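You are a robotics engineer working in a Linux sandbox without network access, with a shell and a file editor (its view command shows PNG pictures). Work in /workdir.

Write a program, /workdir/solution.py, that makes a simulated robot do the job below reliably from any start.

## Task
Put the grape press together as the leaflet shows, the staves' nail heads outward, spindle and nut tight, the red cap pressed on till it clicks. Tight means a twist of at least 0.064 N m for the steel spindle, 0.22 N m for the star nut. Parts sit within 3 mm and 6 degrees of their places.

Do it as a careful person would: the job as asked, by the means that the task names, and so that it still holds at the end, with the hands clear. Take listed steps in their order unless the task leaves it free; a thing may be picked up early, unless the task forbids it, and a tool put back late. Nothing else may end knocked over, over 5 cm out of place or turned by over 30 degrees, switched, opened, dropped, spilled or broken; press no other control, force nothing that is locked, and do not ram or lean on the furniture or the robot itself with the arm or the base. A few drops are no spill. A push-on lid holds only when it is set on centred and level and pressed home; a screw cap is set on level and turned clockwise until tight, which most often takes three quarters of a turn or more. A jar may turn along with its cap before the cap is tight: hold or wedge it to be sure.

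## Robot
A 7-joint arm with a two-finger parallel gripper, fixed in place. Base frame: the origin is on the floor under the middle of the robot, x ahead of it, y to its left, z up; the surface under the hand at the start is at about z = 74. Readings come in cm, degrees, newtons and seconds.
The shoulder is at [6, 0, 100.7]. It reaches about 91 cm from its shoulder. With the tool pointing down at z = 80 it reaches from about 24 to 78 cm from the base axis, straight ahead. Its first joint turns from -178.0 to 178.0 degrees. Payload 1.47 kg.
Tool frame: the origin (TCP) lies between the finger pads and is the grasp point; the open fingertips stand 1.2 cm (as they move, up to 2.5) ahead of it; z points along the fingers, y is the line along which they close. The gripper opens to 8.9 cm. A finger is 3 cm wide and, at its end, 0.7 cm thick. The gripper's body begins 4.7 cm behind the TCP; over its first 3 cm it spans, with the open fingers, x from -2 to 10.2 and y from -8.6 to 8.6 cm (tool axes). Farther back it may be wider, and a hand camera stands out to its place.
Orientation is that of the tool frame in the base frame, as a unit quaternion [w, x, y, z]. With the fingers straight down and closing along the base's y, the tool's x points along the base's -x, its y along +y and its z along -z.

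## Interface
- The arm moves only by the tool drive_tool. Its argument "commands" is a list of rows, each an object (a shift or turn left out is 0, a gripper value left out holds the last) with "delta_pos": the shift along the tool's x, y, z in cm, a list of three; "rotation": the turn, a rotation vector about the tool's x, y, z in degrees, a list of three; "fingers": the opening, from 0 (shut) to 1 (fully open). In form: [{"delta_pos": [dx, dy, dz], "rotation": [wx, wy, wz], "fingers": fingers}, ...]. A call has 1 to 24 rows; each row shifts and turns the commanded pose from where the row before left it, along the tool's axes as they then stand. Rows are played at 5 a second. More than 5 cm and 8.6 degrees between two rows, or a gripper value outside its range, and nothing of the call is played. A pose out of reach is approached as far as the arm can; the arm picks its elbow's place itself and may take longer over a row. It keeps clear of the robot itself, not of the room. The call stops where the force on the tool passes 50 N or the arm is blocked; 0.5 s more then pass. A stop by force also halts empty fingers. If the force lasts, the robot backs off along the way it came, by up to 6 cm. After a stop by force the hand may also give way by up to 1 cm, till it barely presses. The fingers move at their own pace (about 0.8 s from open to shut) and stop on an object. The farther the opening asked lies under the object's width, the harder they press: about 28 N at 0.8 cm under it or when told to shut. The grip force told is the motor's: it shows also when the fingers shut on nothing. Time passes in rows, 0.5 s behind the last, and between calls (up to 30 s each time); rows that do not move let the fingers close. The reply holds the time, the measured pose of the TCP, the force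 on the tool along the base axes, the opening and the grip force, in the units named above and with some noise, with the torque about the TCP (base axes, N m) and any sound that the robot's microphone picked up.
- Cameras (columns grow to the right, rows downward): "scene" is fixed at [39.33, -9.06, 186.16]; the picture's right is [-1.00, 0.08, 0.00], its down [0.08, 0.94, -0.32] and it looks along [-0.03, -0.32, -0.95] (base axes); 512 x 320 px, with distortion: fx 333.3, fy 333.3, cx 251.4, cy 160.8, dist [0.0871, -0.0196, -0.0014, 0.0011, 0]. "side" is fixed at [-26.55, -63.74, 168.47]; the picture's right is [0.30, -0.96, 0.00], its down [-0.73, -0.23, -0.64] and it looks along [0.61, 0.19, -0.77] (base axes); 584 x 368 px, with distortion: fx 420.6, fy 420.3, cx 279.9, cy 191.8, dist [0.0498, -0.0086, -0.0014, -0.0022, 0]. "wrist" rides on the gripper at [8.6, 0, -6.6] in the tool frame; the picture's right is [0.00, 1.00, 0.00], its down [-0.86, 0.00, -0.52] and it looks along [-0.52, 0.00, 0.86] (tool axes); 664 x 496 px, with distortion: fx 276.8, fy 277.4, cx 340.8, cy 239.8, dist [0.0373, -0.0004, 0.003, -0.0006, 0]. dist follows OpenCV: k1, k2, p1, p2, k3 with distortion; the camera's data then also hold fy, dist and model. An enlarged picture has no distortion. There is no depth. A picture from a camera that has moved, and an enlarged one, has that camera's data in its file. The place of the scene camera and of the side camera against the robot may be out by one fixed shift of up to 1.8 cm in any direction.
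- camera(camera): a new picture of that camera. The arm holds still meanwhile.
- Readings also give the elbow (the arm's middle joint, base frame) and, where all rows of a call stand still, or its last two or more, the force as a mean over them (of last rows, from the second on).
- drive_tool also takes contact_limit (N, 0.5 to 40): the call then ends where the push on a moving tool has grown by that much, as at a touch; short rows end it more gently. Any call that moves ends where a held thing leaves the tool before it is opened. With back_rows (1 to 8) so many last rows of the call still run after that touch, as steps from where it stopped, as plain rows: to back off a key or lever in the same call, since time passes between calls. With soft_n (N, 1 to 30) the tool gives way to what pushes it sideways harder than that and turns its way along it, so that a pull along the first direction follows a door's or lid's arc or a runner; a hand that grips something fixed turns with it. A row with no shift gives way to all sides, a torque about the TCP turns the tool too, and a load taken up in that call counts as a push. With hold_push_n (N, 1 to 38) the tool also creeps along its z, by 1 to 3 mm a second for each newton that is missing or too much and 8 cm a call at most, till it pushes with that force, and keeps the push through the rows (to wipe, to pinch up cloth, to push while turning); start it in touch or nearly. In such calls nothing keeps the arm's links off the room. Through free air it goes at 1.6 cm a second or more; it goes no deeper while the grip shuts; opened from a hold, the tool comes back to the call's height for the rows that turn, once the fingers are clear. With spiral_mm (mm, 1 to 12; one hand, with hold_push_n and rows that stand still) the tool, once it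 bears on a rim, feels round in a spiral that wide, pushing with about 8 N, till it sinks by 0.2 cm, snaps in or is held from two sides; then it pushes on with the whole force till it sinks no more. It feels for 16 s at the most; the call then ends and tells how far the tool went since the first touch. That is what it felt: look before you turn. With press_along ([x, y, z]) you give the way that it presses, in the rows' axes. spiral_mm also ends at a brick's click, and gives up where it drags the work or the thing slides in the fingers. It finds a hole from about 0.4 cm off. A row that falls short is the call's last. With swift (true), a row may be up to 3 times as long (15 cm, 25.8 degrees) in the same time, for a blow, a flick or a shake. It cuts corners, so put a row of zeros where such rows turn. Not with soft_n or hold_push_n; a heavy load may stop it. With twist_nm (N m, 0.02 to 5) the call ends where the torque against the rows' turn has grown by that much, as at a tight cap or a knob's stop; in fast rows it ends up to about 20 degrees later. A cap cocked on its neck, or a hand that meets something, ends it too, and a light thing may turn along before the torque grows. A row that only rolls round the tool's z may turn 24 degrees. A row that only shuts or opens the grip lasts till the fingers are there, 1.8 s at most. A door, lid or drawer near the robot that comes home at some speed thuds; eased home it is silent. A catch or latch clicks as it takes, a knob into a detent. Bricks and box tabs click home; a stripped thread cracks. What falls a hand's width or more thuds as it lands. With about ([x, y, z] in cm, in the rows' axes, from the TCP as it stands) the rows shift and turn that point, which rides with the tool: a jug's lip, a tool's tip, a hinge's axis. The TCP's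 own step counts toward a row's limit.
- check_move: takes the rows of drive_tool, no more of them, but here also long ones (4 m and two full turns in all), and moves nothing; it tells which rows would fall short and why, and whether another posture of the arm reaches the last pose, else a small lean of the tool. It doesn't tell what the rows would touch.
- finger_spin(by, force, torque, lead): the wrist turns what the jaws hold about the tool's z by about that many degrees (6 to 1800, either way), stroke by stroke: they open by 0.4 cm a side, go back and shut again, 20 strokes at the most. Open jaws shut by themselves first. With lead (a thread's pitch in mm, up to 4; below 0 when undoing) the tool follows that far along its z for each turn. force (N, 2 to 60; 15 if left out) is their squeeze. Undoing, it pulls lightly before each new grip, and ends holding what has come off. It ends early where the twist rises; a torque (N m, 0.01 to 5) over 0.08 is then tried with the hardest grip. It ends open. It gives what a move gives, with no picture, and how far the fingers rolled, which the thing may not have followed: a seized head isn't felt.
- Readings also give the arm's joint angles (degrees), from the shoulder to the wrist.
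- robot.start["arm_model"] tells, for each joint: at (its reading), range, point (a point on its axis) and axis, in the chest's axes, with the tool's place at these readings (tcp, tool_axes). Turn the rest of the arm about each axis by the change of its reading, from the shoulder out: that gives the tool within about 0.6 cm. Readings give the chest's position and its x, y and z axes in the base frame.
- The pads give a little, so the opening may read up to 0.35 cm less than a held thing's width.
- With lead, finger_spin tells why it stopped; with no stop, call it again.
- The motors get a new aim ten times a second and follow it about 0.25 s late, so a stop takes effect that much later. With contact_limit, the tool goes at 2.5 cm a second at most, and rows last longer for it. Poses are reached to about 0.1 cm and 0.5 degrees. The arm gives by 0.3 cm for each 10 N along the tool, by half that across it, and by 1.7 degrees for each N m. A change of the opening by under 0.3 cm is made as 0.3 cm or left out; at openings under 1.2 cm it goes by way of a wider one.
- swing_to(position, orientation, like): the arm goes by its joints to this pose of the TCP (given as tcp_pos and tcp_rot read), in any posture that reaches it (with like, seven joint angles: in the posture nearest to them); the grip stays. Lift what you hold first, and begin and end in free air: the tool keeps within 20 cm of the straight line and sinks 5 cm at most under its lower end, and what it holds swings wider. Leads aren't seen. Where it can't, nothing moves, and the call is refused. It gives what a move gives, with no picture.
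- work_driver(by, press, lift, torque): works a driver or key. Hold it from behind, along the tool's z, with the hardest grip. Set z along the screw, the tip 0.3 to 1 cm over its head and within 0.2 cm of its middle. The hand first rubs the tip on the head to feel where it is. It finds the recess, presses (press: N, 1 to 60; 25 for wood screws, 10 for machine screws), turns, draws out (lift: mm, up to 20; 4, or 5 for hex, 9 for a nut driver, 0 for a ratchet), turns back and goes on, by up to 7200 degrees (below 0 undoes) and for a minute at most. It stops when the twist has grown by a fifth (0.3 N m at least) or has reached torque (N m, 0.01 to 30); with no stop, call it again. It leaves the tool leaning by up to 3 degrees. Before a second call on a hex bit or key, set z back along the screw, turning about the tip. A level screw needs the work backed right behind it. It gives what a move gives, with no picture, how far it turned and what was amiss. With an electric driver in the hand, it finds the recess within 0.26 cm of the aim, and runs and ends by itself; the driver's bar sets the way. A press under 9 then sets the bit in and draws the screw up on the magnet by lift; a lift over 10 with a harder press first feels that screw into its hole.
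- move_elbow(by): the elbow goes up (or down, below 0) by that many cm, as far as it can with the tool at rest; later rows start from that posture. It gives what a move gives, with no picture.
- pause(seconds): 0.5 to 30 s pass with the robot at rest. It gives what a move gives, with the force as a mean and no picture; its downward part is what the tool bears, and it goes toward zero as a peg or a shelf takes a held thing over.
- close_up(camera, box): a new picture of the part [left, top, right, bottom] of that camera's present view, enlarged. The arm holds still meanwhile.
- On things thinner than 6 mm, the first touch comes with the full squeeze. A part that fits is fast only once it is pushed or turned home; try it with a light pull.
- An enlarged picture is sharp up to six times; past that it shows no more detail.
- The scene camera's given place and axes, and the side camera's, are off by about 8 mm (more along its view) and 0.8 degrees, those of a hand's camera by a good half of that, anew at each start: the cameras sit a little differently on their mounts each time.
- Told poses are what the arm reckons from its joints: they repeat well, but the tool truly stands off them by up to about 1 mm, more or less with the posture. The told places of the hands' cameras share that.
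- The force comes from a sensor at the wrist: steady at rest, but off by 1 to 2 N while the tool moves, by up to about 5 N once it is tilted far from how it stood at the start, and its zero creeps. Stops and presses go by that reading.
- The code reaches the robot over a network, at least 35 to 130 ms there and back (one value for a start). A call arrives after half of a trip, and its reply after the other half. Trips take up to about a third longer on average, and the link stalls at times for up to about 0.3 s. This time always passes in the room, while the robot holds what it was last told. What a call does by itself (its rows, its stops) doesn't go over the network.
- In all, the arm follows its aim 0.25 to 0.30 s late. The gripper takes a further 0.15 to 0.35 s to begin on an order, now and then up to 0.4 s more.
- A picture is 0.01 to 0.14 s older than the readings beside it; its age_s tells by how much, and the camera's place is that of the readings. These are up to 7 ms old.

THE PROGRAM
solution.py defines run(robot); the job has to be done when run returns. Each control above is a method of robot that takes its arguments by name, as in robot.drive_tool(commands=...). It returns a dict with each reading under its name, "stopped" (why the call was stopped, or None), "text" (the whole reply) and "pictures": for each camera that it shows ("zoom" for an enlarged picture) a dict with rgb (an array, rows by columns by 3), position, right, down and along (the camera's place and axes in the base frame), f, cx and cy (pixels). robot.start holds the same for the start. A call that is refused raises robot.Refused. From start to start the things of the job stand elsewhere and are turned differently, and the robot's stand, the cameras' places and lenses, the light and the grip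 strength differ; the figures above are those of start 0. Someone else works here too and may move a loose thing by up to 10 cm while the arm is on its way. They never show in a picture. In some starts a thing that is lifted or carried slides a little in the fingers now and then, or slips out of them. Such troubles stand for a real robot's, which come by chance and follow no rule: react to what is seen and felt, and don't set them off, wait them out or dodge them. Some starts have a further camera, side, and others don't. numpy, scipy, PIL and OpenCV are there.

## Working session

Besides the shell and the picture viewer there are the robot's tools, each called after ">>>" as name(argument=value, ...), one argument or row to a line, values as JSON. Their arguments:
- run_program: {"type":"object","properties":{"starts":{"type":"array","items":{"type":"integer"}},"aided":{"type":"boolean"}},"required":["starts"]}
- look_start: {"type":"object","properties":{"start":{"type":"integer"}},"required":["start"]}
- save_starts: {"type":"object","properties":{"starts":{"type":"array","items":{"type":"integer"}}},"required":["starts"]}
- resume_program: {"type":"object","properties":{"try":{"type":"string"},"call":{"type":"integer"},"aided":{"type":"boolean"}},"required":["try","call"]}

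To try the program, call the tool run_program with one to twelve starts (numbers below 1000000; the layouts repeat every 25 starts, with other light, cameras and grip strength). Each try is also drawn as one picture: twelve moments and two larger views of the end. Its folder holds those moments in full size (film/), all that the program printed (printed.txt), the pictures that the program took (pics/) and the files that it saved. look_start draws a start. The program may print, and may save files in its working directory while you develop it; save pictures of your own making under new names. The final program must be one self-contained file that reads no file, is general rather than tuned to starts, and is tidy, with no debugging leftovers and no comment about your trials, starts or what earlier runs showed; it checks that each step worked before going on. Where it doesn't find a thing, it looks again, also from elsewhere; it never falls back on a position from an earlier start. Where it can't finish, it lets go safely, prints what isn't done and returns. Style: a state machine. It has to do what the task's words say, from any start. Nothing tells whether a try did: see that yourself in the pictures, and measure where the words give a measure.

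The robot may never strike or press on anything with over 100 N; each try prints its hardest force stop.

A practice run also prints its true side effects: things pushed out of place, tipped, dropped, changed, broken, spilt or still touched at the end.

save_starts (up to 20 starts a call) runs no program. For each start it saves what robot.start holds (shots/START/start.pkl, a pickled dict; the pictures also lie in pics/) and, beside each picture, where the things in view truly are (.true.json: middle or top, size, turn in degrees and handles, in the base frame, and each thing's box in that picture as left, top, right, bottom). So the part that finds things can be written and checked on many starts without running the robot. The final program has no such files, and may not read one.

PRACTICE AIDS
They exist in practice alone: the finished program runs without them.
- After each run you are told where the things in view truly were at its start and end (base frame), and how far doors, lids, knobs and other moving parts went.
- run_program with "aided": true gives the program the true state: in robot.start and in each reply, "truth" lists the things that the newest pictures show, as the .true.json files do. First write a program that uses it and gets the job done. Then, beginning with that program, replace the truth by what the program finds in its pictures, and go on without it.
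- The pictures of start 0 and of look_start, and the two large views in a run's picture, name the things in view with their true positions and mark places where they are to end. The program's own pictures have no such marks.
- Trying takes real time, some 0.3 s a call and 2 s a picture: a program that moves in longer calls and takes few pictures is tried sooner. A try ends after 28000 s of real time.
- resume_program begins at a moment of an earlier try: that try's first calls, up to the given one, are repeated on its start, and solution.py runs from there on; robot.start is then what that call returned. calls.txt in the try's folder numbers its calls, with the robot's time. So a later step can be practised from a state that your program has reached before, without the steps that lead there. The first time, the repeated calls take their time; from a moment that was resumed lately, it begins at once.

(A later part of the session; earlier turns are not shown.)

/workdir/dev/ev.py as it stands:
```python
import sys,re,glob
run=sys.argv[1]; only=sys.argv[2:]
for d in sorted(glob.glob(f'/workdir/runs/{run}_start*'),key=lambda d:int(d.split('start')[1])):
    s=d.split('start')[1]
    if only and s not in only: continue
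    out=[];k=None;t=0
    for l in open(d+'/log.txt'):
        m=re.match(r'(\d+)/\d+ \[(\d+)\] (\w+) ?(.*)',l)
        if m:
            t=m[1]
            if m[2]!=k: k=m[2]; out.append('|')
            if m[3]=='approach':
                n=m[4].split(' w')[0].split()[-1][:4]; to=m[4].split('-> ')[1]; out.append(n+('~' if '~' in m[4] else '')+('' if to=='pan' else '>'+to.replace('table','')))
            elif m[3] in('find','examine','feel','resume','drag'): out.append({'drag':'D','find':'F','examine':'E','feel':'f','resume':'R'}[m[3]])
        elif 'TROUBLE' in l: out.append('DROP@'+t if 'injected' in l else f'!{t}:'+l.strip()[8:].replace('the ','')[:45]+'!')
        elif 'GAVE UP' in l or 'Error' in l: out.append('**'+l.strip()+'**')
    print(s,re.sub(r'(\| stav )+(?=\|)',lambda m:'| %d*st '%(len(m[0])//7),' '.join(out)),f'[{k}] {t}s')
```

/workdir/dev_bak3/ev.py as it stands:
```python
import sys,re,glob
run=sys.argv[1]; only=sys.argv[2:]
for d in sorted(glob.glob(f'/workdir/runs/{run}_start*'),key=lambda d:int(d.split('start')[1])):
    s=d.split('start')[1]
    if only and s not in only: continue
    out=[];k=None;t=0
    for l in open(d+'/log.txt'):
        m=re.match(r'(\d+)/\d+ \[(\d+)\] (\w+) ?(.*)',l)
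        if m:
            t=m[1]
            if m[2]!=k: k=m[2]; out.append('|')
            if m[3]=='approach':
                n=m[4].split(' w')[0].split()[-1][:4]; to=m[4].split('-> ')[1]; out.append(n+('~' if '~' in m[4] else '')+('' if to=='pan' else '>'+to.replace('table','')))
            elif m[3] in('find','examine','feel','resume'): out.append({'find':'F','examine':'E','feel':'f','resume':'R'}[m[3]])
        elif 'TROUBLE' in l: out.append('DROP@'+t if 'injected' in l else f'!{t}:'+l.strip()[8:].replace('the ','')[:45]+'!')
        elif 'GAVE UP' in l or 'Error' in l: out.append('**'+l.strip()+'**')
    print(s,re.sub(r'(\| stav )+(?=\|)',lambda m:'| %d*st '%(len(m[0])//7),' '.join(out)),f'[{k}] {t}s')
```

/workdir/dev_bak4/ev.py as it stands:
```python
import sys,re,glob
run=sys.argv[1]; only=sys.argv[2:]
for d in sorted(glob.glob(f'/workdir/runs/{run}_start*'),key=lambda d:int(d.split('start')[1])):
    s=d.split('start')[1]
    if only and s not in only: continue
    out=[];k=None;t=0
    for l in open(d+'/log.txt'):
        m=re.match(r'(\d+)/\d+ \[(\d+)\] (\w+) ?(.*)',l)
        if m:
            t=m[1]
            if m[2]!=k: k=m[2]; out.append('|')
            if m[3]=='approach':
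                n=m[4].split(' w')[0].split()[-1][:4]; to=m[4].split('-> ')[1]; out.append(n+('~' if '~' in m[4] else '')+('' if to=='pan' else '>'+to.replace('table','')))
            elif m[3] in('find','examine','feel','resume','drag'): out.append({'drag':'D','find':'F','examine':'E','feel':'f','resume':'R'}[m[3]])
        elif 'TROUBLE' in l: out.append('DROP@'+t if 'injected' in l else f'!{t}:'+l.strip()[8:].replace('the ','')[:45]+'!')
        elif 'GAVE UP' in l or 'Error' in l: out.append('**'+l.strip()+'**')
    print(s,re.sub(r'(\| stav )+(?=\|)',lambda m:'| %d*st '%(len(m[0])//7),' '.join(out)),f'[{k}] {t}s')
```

>>> run_program(
  starts=[125,126,127,128,129,130,131,132,133,134,135,136],
)

```text
start 125: the program ran to its end; ended at 4291 s after 1969 calls; force stops 0; side effects: none; picture: runs/031_start125/film.png
truly, at the start (base frame, cm): press pan middle [51.2, -43.7, 78.3], turned -134.0 degrees; oak stave middle [60.5, -13.8, 79.2], turned -135.0 degrees; oak stave middle [64.0, -17.3, 79.2], turned -135.0 degrees; oak stave middle [67.5, -20.9, 79.2], turned -135.0 degrees; oak stave middle [71.1, -24.4, 79.2], turned -135.0 degrees; oak stave middle [74.6, -27.9, 79.2], turned -135.0 degrees; oak stave middle [56.9, -17.3, 79.2], turned -135.0 degrees; oak stave middle [60.5, -20.9, 79.2], turned -135.0 degrees; oak stave middle [64.0, -24.4, 79.2], turned -135.0 degrees; oak stave middle [67.5, -27.9, 79.2], turned -135.0 degrees; oak stave middle [71.1, -31.5, 79.2], turned -135.0 degrees; drain grid middle [33.7, -68.9, 75.7], turned 89.0 degrees; iron hoop middle [42.9, -25.2, 74.7], turned -131.0 degrees; pressing board middle [27.0, -56.5, 78.0], turned -133.0 degrees; pressing board middle [22.4, -81.0, 78.0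], turned -168.0 degrees; thrust plate middle [29.1, -39.1, 74.5], turned -119.0 degrees
truly, at the end (base frame, cm): press pan middle [51.2, -43.7, 78.3], turned -134.0 degrees; oak stave middle [60.4, -41.0, 85.4], turned 82.0 degrees; oak stave middle [59.7, -37.5, 85.4], turned 118.0 degrees; oak stave middle [57.1, -35.0, 85.4], turned 153.0 degrees; oak stave middle [53.6, -34.5, 85.4], turned -170.0 degrees; oak stave middle [50.4, -36.2, 85.4], turned -134.0 degrees; oak stave middle [58.8, -44.2, 85.4], turned 46.0 degrees; oak stave middle [55.6, -45.9, 85.4], turned 10.0 degrees; oak stave middle [52.1, -45.4, 85.4], turned -25.0 degrees; oak stave middle [49.5, -42.9, 85.4], turned -62.0 degrees; oak stave middle [48.9, -39.5, 85.4], turned -97.0 degrees; drain grid middle [54.6, -40.2, 82.7], turned 91.0 degrees; iron hoop middle [54.7, -40.2, 88.9], turned -134.0 degrees; pressing board middle [56.6, -42.0, 86.6], turned -134.0 degrees; pressing board middle [52.7, -38.4, 86.6], turned 47.0 degrees; thrust plate middle [54.7, -40.2, 91.1], turned -121.0 degrees
excess -0.01
Trouble in 'inject': injected
Trouble in 'carry': the stand is not where it was
Trouble in 'carry': the stand is not where it was
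Trouble in 'carry': the stand is not where it was
Trouble in 'inject': injected
Trouble in 'inject': injected
Trouble in 'inject': injected
Trouble in 'inject': injected
Trouble in 'inject': injected
Trouble in 'inject': injected
Trouble in 'inject': injected
Trouble in 'inject': injected
Trouble in 'inject': injected
Trouble in 'drag': there is no way to get at the spout
Trouble in 'drag': there is no way to get at the spout
Trouble in 'drag': there is no way to get at the spout
Trouble in 'drag': there is no way to get at the spout
Trouble in 'drag': there is no way to get at the spout
Trouble in 'drag': there is no way to get at the spout
Trouble in 'drag': there is no way to get at the spout
Trouble in 'drag': there is no way to get at the spout
Trouble in 'drag': there is no way to get at the spout
The press is put together.
done 18 t 4290.5 real 8860

start 126: the program ran to its end; ended at 5315 s after 2259 calls; force stops 0; side effects: none; picture: runs/031_start126/film.png
truly, at the start (base frame, cm): press pan middle [58.0, 45.8, 78.3], turned -50.0 degrees; oak stave middle [20.7, 54.4, 79.2], turned -27.0 degrees; oak stave middle [23.0, 58.8, 79.2], turned -27.0 degrees; oak stave middle [25.3, 63.2, 79.2], turned -27.0 degrees; oak stave middle [27.6, 67.7, 79.2], turned -27.0 degrees; oak stave middle [29.9, 72.1, 79.2], turned -27.0 degrees; oak stave middle [25.1, 52.1, 79.2], turned -27.0 degrees; oak stave middle [27.4, 56.5, 79.2], turned -27.0 degrees; oak stave middle [29.7, 60.9, 79.2], turned -27.0 degrees; oak stave middle [32.0, 65.4, 79.2], turned -27.0 degrees; oak stave middle [34.3, 69.8, 79.2], turned -27.0 degrees; drain grid middle [81.8, 34.7, 75.7], turned -44.0 degrees; iron hoop middle [35.6, 39.4, 74.7], turned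 -48.0 degrees; pressing board middle [69.9, 19.9, 78.0], turned -34.0 degrees; pressing board middle [88.3, 19.7, 78.0], turned 31.0 degrees; thrust plate middle [49.7, 31.0, 74.5], turned -53.0 degrees
truly, at the end (base frame, cm): press pan middle [52.5, 40.2, 78.3], turned -49.0 degrees; oak stave middle [50.6, 49.6, 85.4], turned 168.0 degrees; oak stave middle [47.0, 49.2, 85.4], turned -158.0 degrees; oak stave middle [44.4, 46.9, 85.4], turned -121.0 degrees; oak stave middle [43.5, 43.4, 85.4], turned -84.0 degrees; oak stave middle [45.0, 40.1, 85.4], turned -49.0 degrees; oak stave middle [53.7, 47.8, 85.4], turned 131.0 degrees; oak stave middle [55.1, 44.4, 85.4], turned 95.0 degrees; oak stave middle [54.3, 41.0, 85.4], turned 59.0 degrees; oak stave middle [51.6, 38.6, 85.4], turned 24.0 degrees; oak stave middle [48.0, 38.2, 85.4], turned -13.0 degrees; drain grid middle [49.4, 43.9, 82.7], turned -34.0 degrees; iron hoop middle [49.2, 44.0, 88.9], turned -48.0 degrees; pressing board middle [36.6, 36.2, 75.8], turned 166.0 degrees; pressing board middle [51.4, 45.8, 86.6], turned -49.0 degrees; thrust plate middle [49.3, 43.9, 90.6], turned -61.0 degrees
excess -0.01
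Trouble in 'inject': injected
Trouble in 'inject': injected
Trouble in 'inject': injected
Trouble in 'inject': injected
Trouble in 'grasp': the fingers missed the hoop
Trouble in 'inject': injected
Trouble in 'prepare': there is no way to grip the pressing board yet
Trouble in 'inject': injected
Trouble in 'drag': there is no way to get at the pressing board
Trouble in 'find': the pressing board is not to be seen
Trouble in 'drag': there is no way to get at the pressing board
Trouble in 'find': the pressing board is not to be seen
Trouble in 'drag': there is no way to get at the pressing board
Trouble in 'drag': there is no way to get at the pressing board
Trouble in 'find': the pressing board is not to be seen
Trouble in 'drag': there is no way to get at the pressing board
Trouble in 'inject': injected
Trouble in 'inject': injected
Trouble in 'drag': there is no way to get at the cap
Trouble in 'inject': injected
Trouble in 'inject': injected
Trouble in 'inject': injected
Trouble in 'grasp': the fingers met something on their way to the spout
Trouble in 'grasp': the fingers met something on their way to the spout
Trouble in 'grasp': the fingers met something on their way to the spout
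Trouble in 'grasp': the fingers met something on their way to the spout
Trouble in 'grasp': the fingers met something on their way to the spout
Trouble in 'grasp': the fingers met something on their way to the spout
Trouble in 'grasp': the fingers met something on their way to the spout
Trouble in 'grasp': the fingers met something on their way to the spout
The press is put together.
done 18 t 5315.4 real 10665

start 127: the program ran to its end; ended at 2348 s after 1170 calls; force stops 0; side effects: none; picture: runs/031_start127/film.png
truly, at the start (base frame, cm): press pan middle [68.0, 2.5, 78.3], turned -95.0 degrees; oak stave middle [47.5, 29.2, 79.2], turned -80.0 degrees; oak stave middle [52.4, 30.0, 79.2], turned -80.0 degrees; oak stave middle [57.4, 30.9, 79.2], turned -80.0 degrees; oak stave middle [62.3, 31.7, 79.2], turned -80.0 degrees; oak stave middle [67.2, 32.6, 79.2], turned -80.0 degrees; oak stave middle [48.3, 24.3, 79.2], turned -80.0 degrees; oak stave middle [53.3, 25.1, 79.2], turned -80.0 degrees; oak stave middle [58.2, 26.0, 79.2], turned -80.0 degrees; oak stave middle [63.1, 26.8, 79.2], turned -80.0 degrees; oak stave middle [68.1, 27.6, 79.2], turned -80.0 degrees; drain grid middle [72.2, -25.0, 75.7], turned -110.0 degrees; iron hoop middle [47.8, 4.9, 74.7], turned -87.0 degrees; pressing board middle [57.9, -21.1, 78.0], turned -89.0 degrees; pressing board middle [72.4, -41.7, 78.0], turned 128.0 degrees; thrust plate middle [50.4, -29.6, 74.5], turned 12.0 degrees
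truly, at the end (base frame, cm): press pan middle [68.0, 2.5, 78.3], turned -95.0 degrees; oak stave middle [73.4, 10.4, 85.4], turned 121.0 degrees; oak stave middle [70.6, 12.7, 85.4], turned 157.0 degrees; oak stave middle [67.1, 13.0, 85.4], turned -167.0 degrees; oak stave middle [64.0, 11.2, 85.4], turned -131.0 degrees; oak stave middle [62.6, 7.9, 85.4], turned -95.0 degrees; oak stave middle [74.2, 6.8, 85.4], turned 85.0 degrees; oak stave middle [72.7, 3.6, 85.4], turned 49.0 degrees; oak stave middle [69.7, 1.7, 85.4], turned 13.0 degrees; oak stave middle [66.1, 2.1, 85.4], turned -23.0 degrees; oak stave middle [63.4, 4.4, 85.4], turned -59.0 degrees; drain grid middle [68.3, 7.4, 82.7], turned -68.0 degrees; iron hoop middle [68.4, 7.3, 88.9], turned -95.0 degrees; pressing board middle [71.1, 7.2, 86.6], turned -95.0 degrees; pressing board middle [65.8, 7.7, 86.6], turned 85.0 degrees; thrust plate middle [68.4, 7.4, 91.1], turned 31.0 degrees
excess -0.01
Trouble in 'inject': injected
Trouble in 'inject': injected
Trouble in 'inject': injected
Trouble in 'grasp': the fingers missed the hoop
Trouble in 'inject': injected
Trouble in 'inject': injected
Trouble in 'inject': injected
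Trouble in 'inject': injected
Trouble in 'inject': injected
Trouble in 'inject': injected
Trouble in 'inject': injected
Trouble in 'inject': injected
The press is put together.
done 20 t 2347.9 real 4500

start 128: the program ran to its end; ended at 3630 s after 1747 calls; force stops 0; side effects: none; picture: runs/031_start128/film.png
truly, at the start (base frame, cm): press pan middle [49.7, 42.0, 78.3], turned -52.0 degrees; oak stave middle [19.3, 59.1, 79.2], turned -62.0 degrees; oak stave middle [23.7, 61.4, 79.2], turned -62.0 degrees; oak stave middle [28.1, 63.8, 79.2], turned -62.0 degrees; oak stave middle [32.5, 66.1, 79.2], turned -62.0 degrees; oak stave middle [36.9, 68.5, 79.2], turned -62.0 degrees; oak stave middle [21.6, 54.7, 79.2], turned -62.0 degrees; oak stave middle [26.0, 57.0, 79.2], turned -62.0 degrees; oak stave middle [30.4, 59.4, 79.2], turned -62.0 degrees; oak stave middle [34.8, 61.7, 79.2], turned -62.0 degrees; oak stave middle [39.3, 64.1, 79.2], turned -62.0 degrees; drain grid middle [73.5, 26.4, 75.7], turned -58.0 degrees; iron hoop middle [31.2, 30.3, 74.7], turned -37.0 degrees; pressing board middle [68.1, -0.4, 78.0], turned -28.0 degrees; pressing board middle [82.1, 15.0, 78.0], turned -152.0 degrees; thrust plate middle [61.6, 21.3, 74.5], turned 129.0 degrees
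truly, at the end (base frame, cm): press pan middle [49.7, 42.0, 78.3], turned -52.0 degrees; oak stave middle [52.5, 46.1, 85.4], turned 92.0 degrees; oak stave middle [44.7, 51.3, 85.4], turned -161.0 degrees; oak stave middle [41.8, 49.1, 85.4], turned -125.0 degrees; oak stave middle [40.8, 45.7, 85.4], turned -88.0 degrees; oak stave middle [42.0, 42.3, 85.4], turned -52.0 degrees; oak stave middle [51.2, 49.4, 85.4], turned 128.0 degrees; oak stave middle [48.2, 51.4, 85.4], turned 164.0 degrees; oak stave middle [51.4, 42.6, 85.4], turned 56.0 degrees; oak stave middle [48.7, 40.4, 85.4], turned 20.0 degrees; oak stave middle [45.0, 40.2, 85.4], turned -16.0 degrees; drain grid middle [46.6, 45.9, 82.7], turned -25.0 degrees; iron hoop middle [46.6, 45.8, 88.9], turned -52.0 degrees; pressing board middle [44.4, 44.2, 86.6], turned 128.0 degrees; pressing board middle [48.7, 47.5, 86.6], turned -51.0 degrees; thrust plate middle [46.7, 46.0, 91.1], turned 137.0 degrees
excess -0.10
Trouble in 'inject': injected
Trouble in 'inject': injected
Trouble in 'inject': injected
Trouble in 'carry': it slipped out of the fingers
Trouble in 'inject': injected
Trouble in 'inject': injected
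Trouble in 'prepare': there is no way to grip the pressing board yet
Trouble in 'inject': injected
Trouble in 'inject': injected
Trouble in 'inject': injected
Trouble in 'carry': it slipped out of the fingers
Trouble in 'inject': injected
Trouble in 'inject': injected
Trouble in 'carry': it slipped out of the fingers
Trouble in 'inject': injected
The press is put together.
done 20 t 3629.8 real 7486

start 129: the program ran to its end; ended at 4174 s after 1912 calls; force stops 0; side effects: none; picture: runs/031_start129/film.png
truly, at the start (base frame, cm): press pan middle [57.5, 6.4, 78.3], turned -94.0 degrees; oak stave middle [47.0, 41.0, 79.2], turned -80.0 degrees; oak stave middle [51.9, 41.9, 79.2], turned -80.0 degrees; oak stave middle [56.8, 42.8, 79.2], turned -80.0 degrees; oak stave middle [61.7, 43.7, 79.2], turned -80.0 degrees; oak stave middle [66.7, 44.6, 79.2], turned -80.0 degrees; oak stave middle [47.9, 36.1, 79.2], turned -80.0 degrees; oak stave middle [52.8, 37.0, 79.2], turned -80.0 degrees; oak stave middle [57.7, 37.9, 79.2], turned -80.0 degrees; oak stave middle [62.6, 38.8, 79.2], turned -80.0 degrees; oak stave middle [67.6, 39.7, 79.2], turned -80.0 degrees; drain grid middle [67.6, -23.6, 75.7], turned -87.0 degrees; iron hoop middle [38.2, 17.5, 74.7], turned -86.0 degrees; pressing board middle [54.7, -19.2, 78.0], turned -157.0 degrees; pressing board middle [56.0, -32.8, 78.0], turned -123.0 degrees; thrust plate middle [39.7, -1.6, 74.5], turned -75.0 degrees
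truly, at the end (base frame, cm): press pan middle [57.5, 6.4, 78.3], turned -94.0 degrees; oak stave middle [62.8, 14.5, 85.4], turned 122.0 degrees; oak stave middle [62.3, 7.6, 85.4], turned 50.0 degrees; oak stave middle [59.3, 5.7, 85.4], turned 14.0 degrees; oak stave middle [55.7, 5.9, 85.4], turned -22.0 degrees; oak stave middle [52.9, 8.2, 85.4], turned -57.0 degrees; oak stave middle [63.7, 11.0, 85.4], turned 86.0 degrees; oak stave middle [52.1, 11.7, 85.4], turned -94.0 degrees; oak stave middle [60.0, 16.7, 85.4], turned 158.0 degrees; oak stave middle [56.4, 16.9, 85.4], turned -166.0 degrees; oak stave middle [53.4, 15.0, 85.4], turned -130.0 degrees; drain grid middle [57.9, 11.3, 82.7], turned -50.0 degrees; iron hoop middle [57.9, 11.3, 88.9], turned -94.0 degrees; pressing board middle [55.2, 11.4, 86.6], turned 86.0 degrees; pressing board middle [60.6, 11.2, 86.6], turned -93.0 degrees; thrust plate middle [57.8, 11.2, 91.1], turned -75.0 degrees
excess -0.02
Trouble in 'inject': injected
Trouble in 'inject': injected
Trouble in 'lower': it slipped out of the fingers
Trouble in 'prepare': there is no way to grip the stave yet
Trouble in 'inject': injected
Trouble in 'inject': injected
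Trouble in 'inject': injected
Trouble in 'inject': injected
Trouble in 'inject': injected
Trouble in 'grasp': the fingers missed the star nut
Trouble in 'inject': injected
Trouble in 'inject': injected
Trouble in 'inject': injected
Trouble in 'inject': injected
The press is put together.
done 19 t 4174.4 real 8811

start 130: the program ran to its end; ended at 4995 s after 2318 calls; force stops 0; side effects: bp spindle on the floor; picture: runs/031_start130/film.png
truly, at the start (base frame, cm): press pan middle [46.4, 49.7, 78.3], turned -44.0 degrees; oak stave middle [18.6, 57.7, 79.2], turned -45.0 degrees; oak stave middle [22.2, 61.3, 79.2], turned -45.0 degrees; oak stave middle [25.7, 64.8, 79.2], turned -45.0 degrees; oak stave middle [29.2, 68.4, 79.2], turned -45.0 degrees; oak stave middle [32.8, 71.9, 79.2], turned -45.0 degrees; oak stave middle [22.2, 54.2, 79.2], turned -45.0 degrees; oak stave middle [25.7, 57.7, 79.2], turned -45.0 degrees; oak stave middle [29.2, 61.3, 79.2], turned -45.0 degrees; oak stave middle [32.8, 64.8, 79.2], turned -45.0 degrees; oak stave middle [36.3, 68.4, 79.2], turned -45.0 degrees; drain grid middle [68.2, 30.5, 75.7], turned -111.0 degrees; iron hoop middle [28.7, 39.4, 74.7], turned -37.0 degrees; pressing board middle [61.1, 22.0, 78.0], turned -41.0 degrees; pressing board middle [71.9, 7.7, 78.0], turned -132.0 degrees; thrust plate middle [46.0, 28.3, 74.5], turned -65.0 degrees
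truly, at the end (base frame, cm): press pan middle [44.6, 47.2, 78.3], turned -45.0 degrees; oak stave middle [42.0, 56.4, 85.4], turned 171.0 degrees; oak stave middle [38.5, 55.8, 85.4], turned -153.0 degrees; oak stave middle [46.3, 48.0, 85.4], turned 63.0 degrees; oak stave middle [43.8, 45.5, 85.4], turned 27.0 degrees; oak stave middle [40.3, 44.9, 85.4], turned -9.0 degrees; oak stave middle [45.3, 54.7, 85.4], turned 135.0 degrees; oak stave middle [46.8, 51.6, 85.4], turned 99.0 degrees; oak stave middle [37.0, 46.6, 85.4], turned -45.0 degrees; oak stave middle [36.0, 53.3, 85.4], turned -117.0 degrees; oak stave middle [35.4, 49.8, 85.4], turned -81.0 degrees; drain grid middle [41.0, 50.7, 82.7], turned 10.0 degrees; iron hoop middle [41.1, 50.6, 88.9], turned -45.0 degrees; pressing board middle [43.0, 52.7, 86.6], turned -45.0 degrees; pressing board middle [39.2, 48.9, 86.6], turned 135.0 degrees; thrust plate middle [41.1, 51.0, 91.1], turned 8.0 degrees
excess -0.03
Trouble in 'inject': injected
Trouble in 'find': the spindle is not to be seen
Trouble in 'find': the spindle is not to be seen
Trouble in 'find': the spindle is not to be seen
Trouble in 'find': the spindle is not to be seen
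Trouble in 'find': the spindle is not to be seen
Trouble in 'find': the spindle is not to be seen
Trouble in 'find': the spindle is not to be seen
Trouble in 'find': the spindle is not to be seen
Trouble in 'inject': injected
Trouble in 'inject': injected
Trouble in 'prepare': there is no way to grip the stave yet
Trouble in 'grasp': the fingers met something on their way to the hoop
Trouble in 'grasp': the fingers met something on their way to the hoop
Trouble in 'inject': injected
Trouble in 'inject': injected
Trouble in 'inject': injected
Trouble in 'inject': injected
Trouble in 'inject': injected
Trouble in 'carry': the pan is not where it was
Trouble in 'screw_nut': the star nut does not come tight
Trouble in 'find': the star nut is not to be seen
Trouble in 'find': the star nut is not to be seen
Trouble in 'find': the star nut is not to be seen
Trouble in 'find': the star nut is not to be seen
Trouble in 'find': the star nut is not to be seen
Trouble in 'find': the star nut is not to be seen
Trouble in 'inject': injected
Trouble in 'press_cap': the cap did not click
Trouble in 'press_cap': the cap did not click
Trouble in 'press_cap': the cap did not click
Trouble in 'press_cap': the cap did not click
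Trouble in 'press_cap': the cap did not click
Trouble in 'press_cap': the cap did not click
Trouble in 'press_cap': the cap did not click
Trouble in 'press_cap': the cap did not click
Trouble in 'inject': injected
Trouble in 'inject': injected
The press is put together.
done 17 t 4995.0 real 11063

start 131: the program ran to its end; ended at 3720 s after 1890 calls; force stops 0; side effects: none; picture: runs/031_start131/film.png
truly, at the start (base frame, cm): press pan middle [62.1, 0.9, 78.3], turned -87.0 degrees; oak stave middle [44.6, 30.2, 79.2], turned -90.0 degrees; oak stave middle [49.6, 30.2, 79.2], turned -90.0 degrees; oak stave middle [54.6, 30.3, 79.2], turned -90.0 degrees; oak stave middle [59.6, 30.3, 79.2], turned -90.0 degrees; oak stave middle [64.6, 30.3, 79.2], turned -90.0 degrees; oak stave middle [44.7, 25.2, 79.2], turned -90.0 degrees; oak stave middle [49.7, 25.2, 79.2], turned -90.0 degrees; oak stave middle [54.7, 25.3, 79.2], turned -90.0 degrees; oak stave middle [59.7, 25.3, 79.2], turned -90.0 degrees; oak stave middle [64.7, 25.3, 79.2], turned -90.0 degrees; drain grid middle [62.5, -23.9, 75.7], turned 112.0 degrees; iron hoop middle [40.2, 8.0, 74.7], turned -80.0 degrees; pressing board middle [43.8, -26.0, 78.0], turned -177.0 degrees; pressing board middle [59.5, -39.4, 78.0], turned 84.0 degrees; thrust plate middle [44.5, -16.1, 74.5], turned -79.0 degrees
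truly, at the end (base frame, cm): press pan middle [62.1, 0.9, 78.3], turned -87.0 degrees; oak stave middle [66.4, 9.4, 85.4], turned 129.0 degrees; oak stave middle [63.3, 11.4, 85.4], turned 165.0 degrees; oak stave middle [59.8, 11.1, 85.4], turned -159.0 degrees; oak stave middle [57.0, 8.9, 85.4], turned -123.0 degrees; oak stave middle [56.0, 5.5, 85.4], turned -86.0 degrees; oak stave middle [67.6, 6.0, 85.4], turned 93.0 degrees; oak stave middle [66.8, 2.7, 85.4], turned 57.0 degrees; oak stave middle [64.0, 0.4, 85.4], turned 21.0 degrees; oak stave middle [60.4, 0.1, 85.4], turned -15.0 degrees; oak stave middle [57.4, 2.1, 85.4], turned -50.0 degrees; drain grid middle [61.8, 5.8, 82.7], turned -159.0 degrees; iron hoop middle [61.8, 5.8, 88.9], turned -87.0 degrees; pressing board middle [64.6, 6.0, 86.6], turned -87.0 degrees; pressing board middle [59.2, 5.7, 86.6], turned 93.0 degrees; thrust plate middle [62.0, 5.8, 91.1], turned -52.0 degrees
excess 0.02
Trouble in 'inject': injected
Trouble in 'drag': there is no way to get at the spindle
Trouble in 'examine': a place is out of the camera's reach
Trouble in 'examine': a place is out of the camera's reach
Trouble in 'examine': a place is out of the camera's reach
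Trouble in 'examine': a place is out of the camera's reach
Trouble in 'examine': a place is out of the camera's reach
Trouble in 'examine': a place is out of the camera's reach
Trouble in 'examine': a place is out of the camera's reach
Trouble in 'inject': injected
Trouble in 'inject': injected
Trouble in 'inject': injected
Trouble in 'inject': injected
Trouble in 'inject': it slipped out of the fingers
Trouble in 'inject': injected
Trouble in 'inject': injected
Trouble in 'screw_nut': the star nut does not come tight
Trouble in 'find': the star nut is not to be seen
Trouble in 'examine': a place is out of the camera's reach
Trouble in 'examine': a place is out of the camera's reach
Trouble in 'examine': a place is out of the camera's reach
Trouble in 'examine': a place is out of the camera's reach
Trouble in 'examine': a place is out of the camera's reach
Trouble in 'examine': a place is out of the camera's reach
Trouble in 'inject': injected
Trouble in 'press_cap': the cap did not click
Trouble in 'press_cap': the cap did not click
Trouble in 'press_cap': the cap did not click
Trouble in 'press_cap': the cap did not click
Trouble in 'press_cap': the cap did not click
Trouble in 'press_cap': the cap did not click
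Trouble in 'press_cap': the cap did not click
Trouble in 'press_cap': the cap did not click
Trouble in 'inject': injected
Trouble in 'inject': it slipped out of the fingers
The press is put together.
done 17 t 3719.6 real 8756

start 132: the program ran to its end; ended at 4850 s after 2145 calls; force stops 0; side effects: bp board0 on the floor; picture: runs/031_start132/film.png
truly, at the start (base frame, cm): press pan middle [60.2, -6.5, 78.3], turned -97.0 degrees; oak stave middle [40.3, 24.1, 79.2], turned -86.0 degrees; oak stave middle [45.3, 24.5, 79.2], turned -86.0 degrees; oak stave middle [50.3, 24.9, 79.2], turned -86.0 degrees; oak stave middle [55.3, 25.3, 79.2], turned -86.0 degrees; oak stave middle [60.3, 25.7, 79.2], turned -86.0 degrees; oak stave middle [40.7, 19.1, 79.2], turned -86.0 degrees; oak stave middle [45.7, 19.5, 79.2], turned -86.0 degrees; oak stave middle [50.7, 19.9, 79.2], turned -86.0 degrees; oak stave middle [55.7, 20.3, 79.2], turned -86.0 degrees; oak stave middle [60.6, 20.7, 79.2], turned -86.0 degrees; drain grid middle [59.9, -44.5, 75.7], turned 65.0 degrees; iron hoop middle [35.1, -3.5, 74.7], turned 1.0 degrees; pressing board middle [30.1, -38.2, 78.0], turned 40.0 degrees; pressing board middle [68.7, -31.3, 78.0], turned 23.0 degrees; thrust plate middle [36.1, -16.5, 74.5], turned 2.0 degrees
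truly, at the end (base frame, cm): press pan middle [60.2, -6.5, 78.3], turned -97.0 degrees; oak stave middle [65.9, 1.2, 85.4], turned 119.0 degrees; oak stave middle [63.3, 3.6, 85.4], turned 155.0 degrees; oak stave middle [59.7, 4.0, 85.4], turned -169.0 degrees; oak stave middle [56.6, 2.2, 85.4], turned -132.0 degrees; oak stave middle [55.1, -1.0, 85.4], turned -97.0 degrees; oak stave middle [66.6, -2.4, 85.4], turned 83.0 degrees; oak stave middle [65.1, -5.7, 85.4], turned 47.0 degrees; oak stave middle [61.9, -7.3, 85.4], turned 11.0 degrees; oak stave middle [58.4, -6.9, 85.4], turned -25.0 degrees; oak stave middle [55.8, -4.5, 85.4], turned -61.0 degrees; drain grid middle [50.9, -26.5, 76.0], turned 127.0 degrees; iron hoop middle [61.0, -1.6, 88.9], turned 83.0 degrees; pressing board middle [85.2, -29.9, 1.8], turned 158.0 degrees; pressing board middle [63.6, -2.1, 86.6], turned -97.0 degrees; thrust plate middle [60.8, -1.7, 90.7], turned 26.0 degrees
excess 0.01
Trouble in 'inject': injected
Trouble in 'inject': injected
Trouble in 'drag': there is no way to get at the drain grid
Trouble in 'drag': there is no way to get at the drain grid
Trouble in 'drag': there is no way to get at the drain grid
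Trouble in 'drag': there is no way to get at the drain grid
Trouble in 'drag': there is no way to get at the drain grid
Trouble in 'drag': there is no way to get at the drain grid
Trouble in 'drag': there is no way to get at the drain grid
Trouble in 'drag': there is no way to get at the drain grid
Trouble in 'inject': injected
Trouble in 'inject': injected
Trouble in 'inject': injected
Trouble in 'find': the pressing board is not to be seen
Trouble in 'find': the pressing board is not to be seen
Trouble in 'find': the pressing board is not to be seen
Trouble in 'find': the pressing board is not to be seen
Trouble in 'find': the pressing board is not to be seen
Trouble in 'find': the pressing board is not to be seen
Trouble in 'find': the pressing board is not to be seen
Trouble in 'find': the pressing board is not to be seen
Trouble in 'find': the pressing board is not to be seen
Trouble in 'find': the pressing board is not to be seen
Trouble in 'find': the pressing board is not to be seen
Trouble in 'inject': injected
Trouble in 'inject': injected
Trouble in 'inject': injected
Trouble in 'inject': injected
Trouble in 'inject': injected
The press is put together.
done 18 t 4850.3 real 9999

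start 133: the program ran to its end; ended at 3133 s after 1517 calls; force stops 10, the hardest at 50 N; side effects: none; picture: runs/031_start133/film.png
truly, at the start (base frame, cm): press pan middle [68.6, 1.3, 78.3], turned -91.0 degrees; oak stave middle [47.1, 28.5, 79.2], turned -92.0 degrees; oak stave middle [52.1, 28.3, 79.2], turned -92.0 degrees; oak stave middle [57.1, 28.2, 79.2], turned -92.0 degrees; oak stave middle [62.1, 28.0, 79.2], turned -92.0 degrees; oak stave middle [67.1, 27.8, 79.2], turned -92.0 degrees; oak stave middle [46.9, 23.5, 79.2], turned -92.0 degrees; oak stave middle [51.9, 23.3, 79.2], turned -92.0 degrees; oak stave middle [56.9, 23.2, 79.2], turned -92.0 degrees; oak stave middle [61.9, 23.0, 79.2], turned -92.0 degrees; oak stave middle [66.9, 22.8, 79.2], turned -92.0 degrees; drain grid middle [74.6, -34.1, 75.7], turned -86.0 degrees; iron hoop middle [48.4, 8.0, 74.7], turned -83.0 degrees; pressing board middle [49.2, -28.8, 78.0], turned 13.0 degrees; pressing board middle [60.4, -43.4, 78.0], turned 91.0 degrees; thrust plate middle [53.1, -9.4, 74.5], turned -111.0 degrees
truly, at the end (base frame, cm): press pan middle [68.7, 1.3, 78.3], turned -91.0 degrees; oak stave middle [73.5, 9.5, 85.4], turned 125.0 degrees; oak stave middle [70.7, 11.6, 85.4], turned 161.0 degrees; oak stave middle [67.1, 11.7, 85.4], turned -163.0 degrees; oak stave middle [64.2, 9.7, 85.4], turned -127.0 degrees; oak stave middle [63.0, 6.3, 85.4], turned -91.0 degrees; oak stave middle [74.6, 6.0, 85.4], turned 89.0 degrees; oak stave middle [73.4, 2.6, 85.4], turned 53.0 degrees; oak stave middle [70.5, 0.6, 85.4], turned 17.0 degrees; oak stave middle [66.9, 0.7, 85.4], turned -19.0 degrees; oak stave middle [64.0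, 2.9, 85.4], turned -55.0 degrees; drain grid middle [68.9, 6.2, 82.7], turned -49.0 degrees; iron hoop middle [68.9, 6.2, 88.9], turned -91.0 degrees; pressing board middle [47.3, 5.9, 75.6], turned 85.0 degrees; pressing board middle [71.5, 6.1, 86.6], turned -91.0 degrees; thrust plate middle [53.1, -9.3, 74.5], turned -111.0 degrees
excess 0.05
Trouble in 'inject': injected
Trouble in 'inject': injected
Trouble in 'inject': injected
Trouble in 'inject': injected
Trouble in 'grasp': the fingers met something on their way to the hoop
Trouble in 'inject': injected
Trouble in 'prepare': there is no way to grip the pressing board yet
Trouble in 'inject': injected
Trouble in 'feel': the pressing board does not go in
Trouble in 'feel': the pressing board does not go in
Trouble in 'feel': the pressing board does not go in
Trouble in 'feel': the pressing board does not go in
Trouble in 'feel': the pressing board does not go in
Trouble in 'feel': the pressing board does not go in
Trouble in 'feel': the pressing board does not go in
Trouble in 'feel': the pressing board does not go in
Trouble in 'feel': the pressing board does not go in
Trouble in 'feel': the pressing board does not go in
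Not done: pressing board, thrust plate, star nut, cap, cup, spout
done 14 t 3133.0 real 6449

start 134: the program ran to its end; ended at 5162 s after 2369 calls; force stops 0; side effects: bp cap on the floor; picture: runs/031_start134/film.png
truly, at the start (base frame, cm): press pan middle [39.5, 47.7, 78.3], turned -44.0 degrees; oak stave middle [8.6, 60.7, 79.2], turned -47.0 degrees; oak stave middle [12.3, 64.1, 79.2], turned -47.0 degrees; oak stave middle [15.9, 67.5, 79.2], turned -47.0 degrees; oak stave middle [19.6, 71.0, 79.2], turned -47.0 degrees; oak stave middle [23.2, 74.4, 79.2], turned -47.0 degrees; oak stave middle [12.0, 57.1, 79.2], turned -47.0 degrees; oak stave middle [15.7, 60.5, 79.2], turned -47.0 degrees; oak stave middle [19.3, 63.9, 79.2], turned -47.0 degrees; oak stave middle [23.0, 67.3, 79.2], turned -47.0 degrees; oak stave middle [26.6, 70.7, 79.2], turned -47.0 degrees; drain grid middle [65.0, 31.1, 75.7], turned -50.0 degrees; iron hoop middle [21.3, 39.0, 74.7], turned -41.0 degrees; pressing board middle [55.7, 25.5, 78.0], turned -41.0 degrees; pressing board middle [75.1, 20.1, 78.0], turned -1.0 degrees; thrust plate middle [35.1, 20.0, 74.5], turned 166.0 degrees
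truly, at the end (base frame, cm): press pan middle [39.5, 47.7, 78.3], turned -44.0 degrees; oak stave middle [36.9, 56.9, 85.4], turned 172.0 degrees; oak stave middle [33.4, 56.2, 85.4], turned -152.0 degrees; oak stave middle [30.9, 53.7, 85.4], turned -116.0 degrees; oak stave middle [30.3, 50.1, 85.4], turned -80.0 degrees; oak stave middle [32.0, 47.0, 85.4], turned -44.0 degrees; oak stave middle [40.1, 55.3, 85.4], turned 136.0 degrees; oak stave middle [41.8, 52.1, 85.4], turned 100.0 degrees; oak stave middle [41.2, 48.6, 85.4], turned 64.0 degrees; oak stave middle [38.7, 46.0, 85.4], turned 28.0 degrees; oak stave middle [35.2, 45.4, 85.4], turned -8.0 degrees; drain grid middle [36.1, 51.1, 82.7], turned 19.0 degrees; iron hoop middle [36.0, 51.2, 88.9], turned -44.0 degrees; pressing board middle [34.3, 49.2, 86.6], turned 136.0 degrees; pressing board middle [38.0, 53.1, 86.6], turned -44.0 degrees; thrust plate middle [36.1, 51.2, 91.1], turned -177.0 degrees
excess -0.01
Trouble in 'inject': injected
Trouble in 'inject': injected
Trouble in 'inject': injected
Trouble in 'inject': injected
Trouble in 'inject': injected
Trouble in 'prepare': there is no way to grip the pressing board yet
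Trouble in 'inject': injected
Trouble in 'inject': injected
Trouble in 'inject': injected
Trouble in 'inject': injected
Trouble in 'drag': there is no way to get at the cap
Trouble in 'drag': there is no way to get at the cap
Trouble in 'drag': there is no way to get at the cap
Trouble in 'drag': there is no way to get at the cap
Trouble in 'drag': there is no way to get at the cap
Trouble in 'drag': there is no way to get at the cap
Trouble in 'drag': there is no way to get at the cap
Trouble in 'drag': there is no way to get at the cap
Trouble in 'inject': injected
Trouble in 'inject': injected
The press is put together.
done 18 t 5161.5 real 10431

start 135: the program ran to its end; ended at 3971 s after 1799 calls; force stops 0; side effects: none; picture: runs/031_start135/film.png
truly, at the start (base frame, cm): press pan middle [45.0, 54.4, 78.3], turned -41.0 degrees; oak stave middle [13.8, 60.5, 79.2], turned -45.0 degrees; oak stave middle [17.3, 64.0, 79.2], turned -45.0 degrees; oak stave middle [20.8, 67.5, 79.2], turned -45.0 degrees; oak stave middle [24.4, 71.1, 79.2], turned -45.0 degrees; oak stave middle [27.9, 74.6, 79.2], turned -45.0 degrees; oak stave middle [17.3, 56.9, 79.2], turned -45.0 degrees; oak stave middle [20.8, 60.5, 79.2], turned -45.0 degrees; oak stave middle [24.4, 64.0, 79.2], turned -45.0 degrees; oak stave middle [27.9, 67.5, 79.2], turned -45.0 degrees; oak stave middle [31.5, 71.1, 79.2], turned -45.0 degrees; drain grid middle [65.1, 37.5, 75.7], turned -18.0 degrees; iron hoop middle [25.2, 42.9, 74.7], turned -41.0 degrees; pressing board middle [58.4, 25.3, 78.0], turned -176.0 degrees; pressing board middle [71.6, 14.3, 78.0], turned -140.0 degrees; thrust plate middle [40.9, 16.7, 74.5], turned -30.0 degrees
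truly, at the end (base frame, cm): press pan middle [41.3, 50.1, 78.3], turned -40.0 degrees; oak stave middle [38.0, 59.0, 85.4], turned 176.0 degrees; oak stave middle [34.5, 58.2, 85.4], turned -148.0 degrees; oak stave middle [32.2, 55.4, 85.4], turned -112.0 degrees; oak stave middle [32.0, 51.9, 85.4], turned -76.0 degrees; oak stave middle [33.9, 48.8, 85.4], turned -40.0 degrees; oak stave middle [41.4, 57.7, 85.4], turned 140.0 degrees; oak stave middle [43.2, 54.6, 85.4], turned 104.0 degrees; oak stave middle [42.9, 51.1, 85.4], turned 68.0 degrees; oak stave middle [40.6, 48.3, 85.4], turned 32.0 degrees; oak stave middle [37.2, 47.5, 85.4], turned -4.0 degrees; drain grid middle [37.6, 53.3, 82.7], turned 73.0 degrees; iron hoop middle [65.2, 6.2, 74.7], turned 177.0 degrees; pressing board middle [39.4, 55.3, 86.6], turned -40.0 degrees; pressing board middle [35.8, 51.2, 86.6], turned 140.0 degrees; thrust plate middle [37.6, 53.3, 91.1], turned -5.0 degrees
excess 0.02
Trouble in 'inject': injected
Trouble in 'inject': injected
Trouble in 'inject': injected
Trouble in 'grasp': the fingers missed the hoop
Trouble in 'inject': injected
Trouble in 'grasp': the fingers met something on their way to the hoop
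Trouble in 'grasp': the fingers met something on their way to the hoop
Trouble in 'grasp': the fingers met something on their way to the hoop
Trouble in 'grasp': the fingers met something on their way to the hoop
Trouble in 'grasp': the fingers met something on their way to the hoop
Trouble in 'grasp': the fingers met something on their way to the hoop
Trouble in 'grasp': the fingers met something on their way to the hoop
Trouble in 'inject': injected
Trouble in 'inject': injected
Trouble in 'inject': injected
Trouble in 'inject': injected
Trouble in 'inject': injected
Trouble in 'inject': injected
Trouble in 'inject': injected
Trouble in 'examine': the arm did not get through (stopped in row 21: the arm was blocked (arm near the robot's body); the commanded pose is now the measured one)
The press is put together.
done 18 t 3970.7 real 8006

start 136: the program ran to its end; ended at 2903 s after 1437 calls; force stops 0; side effects: none; picture: runs/031_start136/film.png
truly, at the start (base frame, cm): press pan middle [57.5, 33.3, 78.3], turned -43.0 degrees; oak stave middle [27.0, 48.6, 79.2], turned -34.0 degrees; oak stave middle [29.8, 52.8, 79.2], turned -34.0 degrees; oak stave middle [32.6, 56.9, 79.2], turned -34.0 degrees; oak stave middle [35.3, 61.1, 79.2], turned -34.0 degrees; oak stave middle [38.1, 65.2, 79.2], turned -34.0 degrees; oak stave middle [31.1, 45.8, 79.2], turned -34.0 degrees; oak stave middle [33.9, 50.0, 79.2], turned -34.0 degrees; oak stave middle [36.7, 54.1, 79.2], turned -34.0 degrees; oak stave middle [39.5, 58.3, 79.2], turned -34.0 degrees; oak stave middle [42.3, 62.4, 79.2], turned -34.0 degrees; drain grid middle [75.6, 20.6, 75.7], turned -48.0 degrees; iron hoop middle [34.8, 25.2, 74.7], turned -43.0 degrees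; pressing board middle [67.5, 11.2, 78.0], turned -54.0 degrees; pressing board middle [84.7, 10.0, 78.0], turned 71.0 degrees; thrust plate middle [46.7, 15.5, 74.5], turned -87.0 degrees
truly, at the end (base frame, cm): press pan middle [57.5, 33.3, 78.3], turned -43.0 degrees; oak stave middle [59.6, 37.7, 85.4], turned 101.0 degrees; oak stave middle [59.2, 34.2, 85.4], turned 65.0 degrees; oak stave middle [56.8, 31.6, 85.4], turned 30.0 degrees; oak stave middle [53.3, 30.8, 85.4], turned -6.0 degrees; oak stave middle [50.0, 32.3, 85.4], turned -43.0 degrees; oak stave middle [57.9, 40.9, 85.4], turned 137.0 degrees; oak stave middle [54.6, 42.4, 85.4], turned 174.0 degrees; oak stave middle [51.1, 41.6, 85.4], turned -150.0 degrees; oak stave middle [48.7, 39.0, 85.4], turned -114.0 degrees; oak stave middle [48.3, 35.4, 85.4], turned -79.0 degrees; drain grid middle [53.9, 36.7, 82.7], turned -27.0 degrees; iron hoop middle [54.0, 36.6, 88.9], turned 137.0 degrees; pressing board middle [52.1, 34.7, 86.6], turned 137.0 degrees; pressing board middle [55.8, 38.7, 86.6], turned -43.0 degrees; thrust plate middle [54.0, 36.7, 91.1], turned -60.0 degrees
excess 0.05
Trouble in 'inject': injected
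Trouble in 'inject': injected
Trouble in 'inject': injected
Trouble in 'inject': injected
Trouble in 'inject': injected
Trouble in 'prepare': there is no way to grip the pressing board yet
Trouble in 'inject': injected
Trouble in 'inject': injected
Trouble in 'inject': injected
Trouble in 'inject': injected
Trouble in 'inject': injected
Trouble in 'inject': injected
The press is put together.
done 20 t 2903.1 real 5768
```

```bash
cd /workdir/dev; cat > ev2.py <<'EOF'
"""compact: repeated tokens folded"""
import sys,re,subprocess
t=subprocess.run([sys.executable,'ev.py',*sys.argv[1:]],capture_output=True,text=True).stdout
for l in t.splitlines():
    l=re.sub(r'!(\d+):([^!]*)!',lambda m:'!'+''.join(w[0] for w in m[2].split()[:6]),l)
    l=l.replace('DROP@','@').replace('F E','FE').replace('**GAVE UP','**UP')
    for _ in range(2): l=re.sub(r'((?:\S+ ){1,7}?)(\1){2,}',lambda m:'(%s)x%d '%(m[1].strip(),len(m[0])//len(m[1])),l)
    print(l)
EOF
python ev2.py 031
```

```text
125 | spin @102 FE D E spin>90 E spin>stand (f)x5 !sinwiw f f FE spin>stand !sinwiw FE spin>stand !sinwiw FE spin>stand E spin | grid FE grid @881 FE grid | 4*st | stav @1110 FE stav>rack E stav | 5*st | hoop @1429 E hoop | boar @1524 FE boar f f | boar>0 @1659 FE boar>0 E boar | plat @1816 FE plat | nut @1900 FE nut>89 E nut | cap @2170 F(E D)x31 **UP cap** cup @3650 FE cup | E (D !tinwtg FE)x8 D !tinwtg **UP spout** [18] 4290s
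126 | hoop>0 plat>0 nut>0 pan>0 spin @200 FE spin>stand f E spin | grid @530 FE grid f | 4*st | stav @784 FE stav>0 E stav | 1*st | stav E stav>0 E stav | 1*st | stav>0 E stav | stav>rack E stav | E hoop @1357 FE hoop !fmh E hoop | boar @1509 FE !tinwtg boar>0 E boar | E D E D E boar~>101 @1857 F(E D E boar~>101)x3 E D !tinwtg FE FE F !pbintb FE D !tinwtg F !pbintb FE D !tinwtg FE D !tinwtg F !pbintb FE D !tinwtg **UP pressing board** E plat @3198 FE plat | E nut @3313 FE nut | cap FE D !tinwtg FE cap @3643 F(E D)x16 E cap>90 E cap | cup cup @4566 FE cup | E spou>0 @4691 FE spou>67 E spou>0 (E spou>0 !fmsotw)x7 E spou>0 E spou>0 !fmsotw **UP spout** [18] 5315s
127 | spin @107 FE spin>90 E spin>stand f E spin | grid FE grid @539 FE grid | 4*st | stav @799 E stav>rack E stav | 5*st | hoop !fmh E hoop @1167 E hoop | boar @1265 FE boar>106 E boar>0 E boar | boar>0 @1505 FE boar | plat @1598 FE plat | nut @1672 FE nut | cap @1875 FE cap>90 E cap f | cup @2049 FE cup | E spou~>22 @2180 E spou>0 E spou | [20] 2348s
128 | spin @101 FE spin>stand f f E spin | grid @450 FE grid | 4*st | stav @712 FE stav>89 E stav>89 E stav>0 E stav | 1*st | stav f | 1*st | stav !isoof FE stav>89 E stav>89 E stav>0 E stav | 1*st | hoop @1472 E hoop | boar @1570 FE boar~>106 E !tinwtg boar>0 E boar | E boar>106 @1864 FE boar>0 E boar (f)x4 | plat @2097 FE plat | nut @2178 FE nut>89 !isoof FE nut | cap @2462 FE cap>90 E cap | cup @2637 FE cup>0 !isoof FE cup | E spou @2826 FE spou>67 (E spou>0)x10 E spou | [20] 3630s
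129 | spin @105 FE spin>90 E spin>stand E spin | grid @476 FE grid | 1*st | stav f | stav !isoof FE !tinwtg stav | 1*st | stav @821 FE stav>89 E stav>89 E stav>0 E stav | 4*st | E D E stav>0 E stav | hoop @1415 FE hoop | boar @1528 F boar | E boar>106 @1646 FE boar>106 E boar>0 E boar | plat @1869 FE plat | nut !fmsn E FE nut @2028 FE nut>89 E nut | cap @2297 F(E D)x31 **UP cap** cup @3817 FE cup | E spou>22 @3945 FE spou>67 E spou>0 E spou f | [19] 4174s
130 | hoop>0 plat>0 pan>0 spin @180 F !sintbs FE F !sintbs FE (F !sintbs)x6 **UP spindle** grid @868 FE grid | 1*st | stav f | 1*st | stav f | stav @1126 FE !tinwtg stav E stav>rack E stav | stav f | stav f | 2*st | E stav>0 E stav | E hoop !fmsotw E hoop !fmsotw E hoop @1784 FE hoop | boar @1883 FE boar>0 E boar | boar @2055 FE boar | E plat @2167 FE plat | nut @2255 FE nut>89 E nut !pinwiw FE nut !sndnct E FE FE F !snintb FE (F !snintb)x4 FE F !snintb **UP star nut** cap @3928 F(E cap !cdnc)x7 E R !cdnc **UP cap** cup @4608 FE cup | E spou>0 @4719 FE spou>67 E spou>0 E spou | [17] 4995s
131 | spin @98 FE D !tinwtg F(E !apiooc)x7 **UP spindle** grid @254 FE grid | 4*st | stav @487 FE stav>0 E stav | 5*st | hoop @800 FE hoop | boar FE boar @972 FE boar | boar !isoof FE boar | plat @1160 FE plat | nut @1243 FE nut !sndnct E (FE)x6 F !snintb (FE)x11 (!apiooc E)x5 !apiooc **UP star nut** cap @2855 FE cap>90 (E cap !cdnc)x8 **UP cap** cup @3501 FE cup | E spou>0 !isoof FE spou | [17] 3720s
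132 | spin @101 FE spin>stand f E spin | grid @410 F(E D)x19 (!tinwtg FE D)x7 !tinwtg **UP drain grid** stav | 3*st | stav @2346 FE stav~>89 E stav>0 E stav>rack E stav f | 1*st | stav (f)x3 | 1*st | stav f | 1*st | hoop @2848 FE hoop | boar>0 @2947 FE FE F !pbintb F !pbintb boar | (F !pbintb)x9 **UP pressing board** plat @4120 FE plat | nut @4197 FE nut | cap @4398 FE D E D E cap>90 E cap | cup @4651 FE cup | E spou @4753 FE spou | [18] 4850s
133 | spin @101 FE spin>90 E spin>stand f E spin | grid @489 FE grid | 4*st | stav @730 FE stav>89 FE stav>89 E stav>rack (f)x7 E stav | 5*st | hoop @1264 (FE)x4 hoop !fmsotw E hoop | boar @1600 FE boar~>106 E !tinwtg boar | E D E FE boar~>106 @1951 FE D E boar~>106 (f)x3 E D E boar~>106 f E D E boar~>106 ((f)x8 !pbdngi)x10 [14] 3133s
134 | spin @103 FE spin>90 E spin>stand (f)x5 E spin | grid @569 FE grid | 4*st | stav @808 FE stav>rack E stav | 5*st | hoop @1117 FE hoop | boar @1237 FE !tinwtg boar | E boar>106 @1387 FE D E FE boar>106 E boar>0 E boar | plat @1729 FE plat | nut @1804 FE nut | cap @2008 FE D E FE D E D E FE D !tinwtg FE D !tinwtg (FE)x5 D !tinwtg FE FE D E (FE D !tinwtg)x5 **UP cap** cup @3275 FE cup | E spou @3375 FE spou>67 (E spou>0)x29 E **UP spout** [18] 5162s
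135 | hoop>0 cap>0 pan>0 spin @175 FE spin>stand E spin | grid @477 FE grid | 4*st | stav @717 FE stav>89 E stav>0 E stav | 5*st | E hoop !fmh E hoop @1187 F(E hoop !fmsotw)x7 **UP hoop** boar @1591 FE boar | boar FE boar @1727 FE boar | plat @1822 FE plat | nut @1905 FE nut | E cap @2137 F(E D)x30 E **UP cap** cup @3576 FE cup | E spou @3691 FE !adngt( E spou>0 E spou>0 E spou | [18] 3971s
136 | spin @115 FE spin>90 E spin>stand E spin | grid @468 FE grid | 4*st | stav @707 FE stav>89 E stav>0 E stav | stav f | 2*st | stav>rack E stav | stav>0 E stav | hoop @1235 FE hoop | boar FE boar @1394 FE boar~>106 E !tinwtg boar>0 E boar | E boar>0 @1683 FE boar | plat @1792 FE plat | nut @1873 FE nut>89 E nut | cap @2137 FE D E FE cap>90 E cap | cup FE cup @2500 FE cup>80 E cup | E spou @2707 FE spou>0 E spou f | [20] 2903s
```

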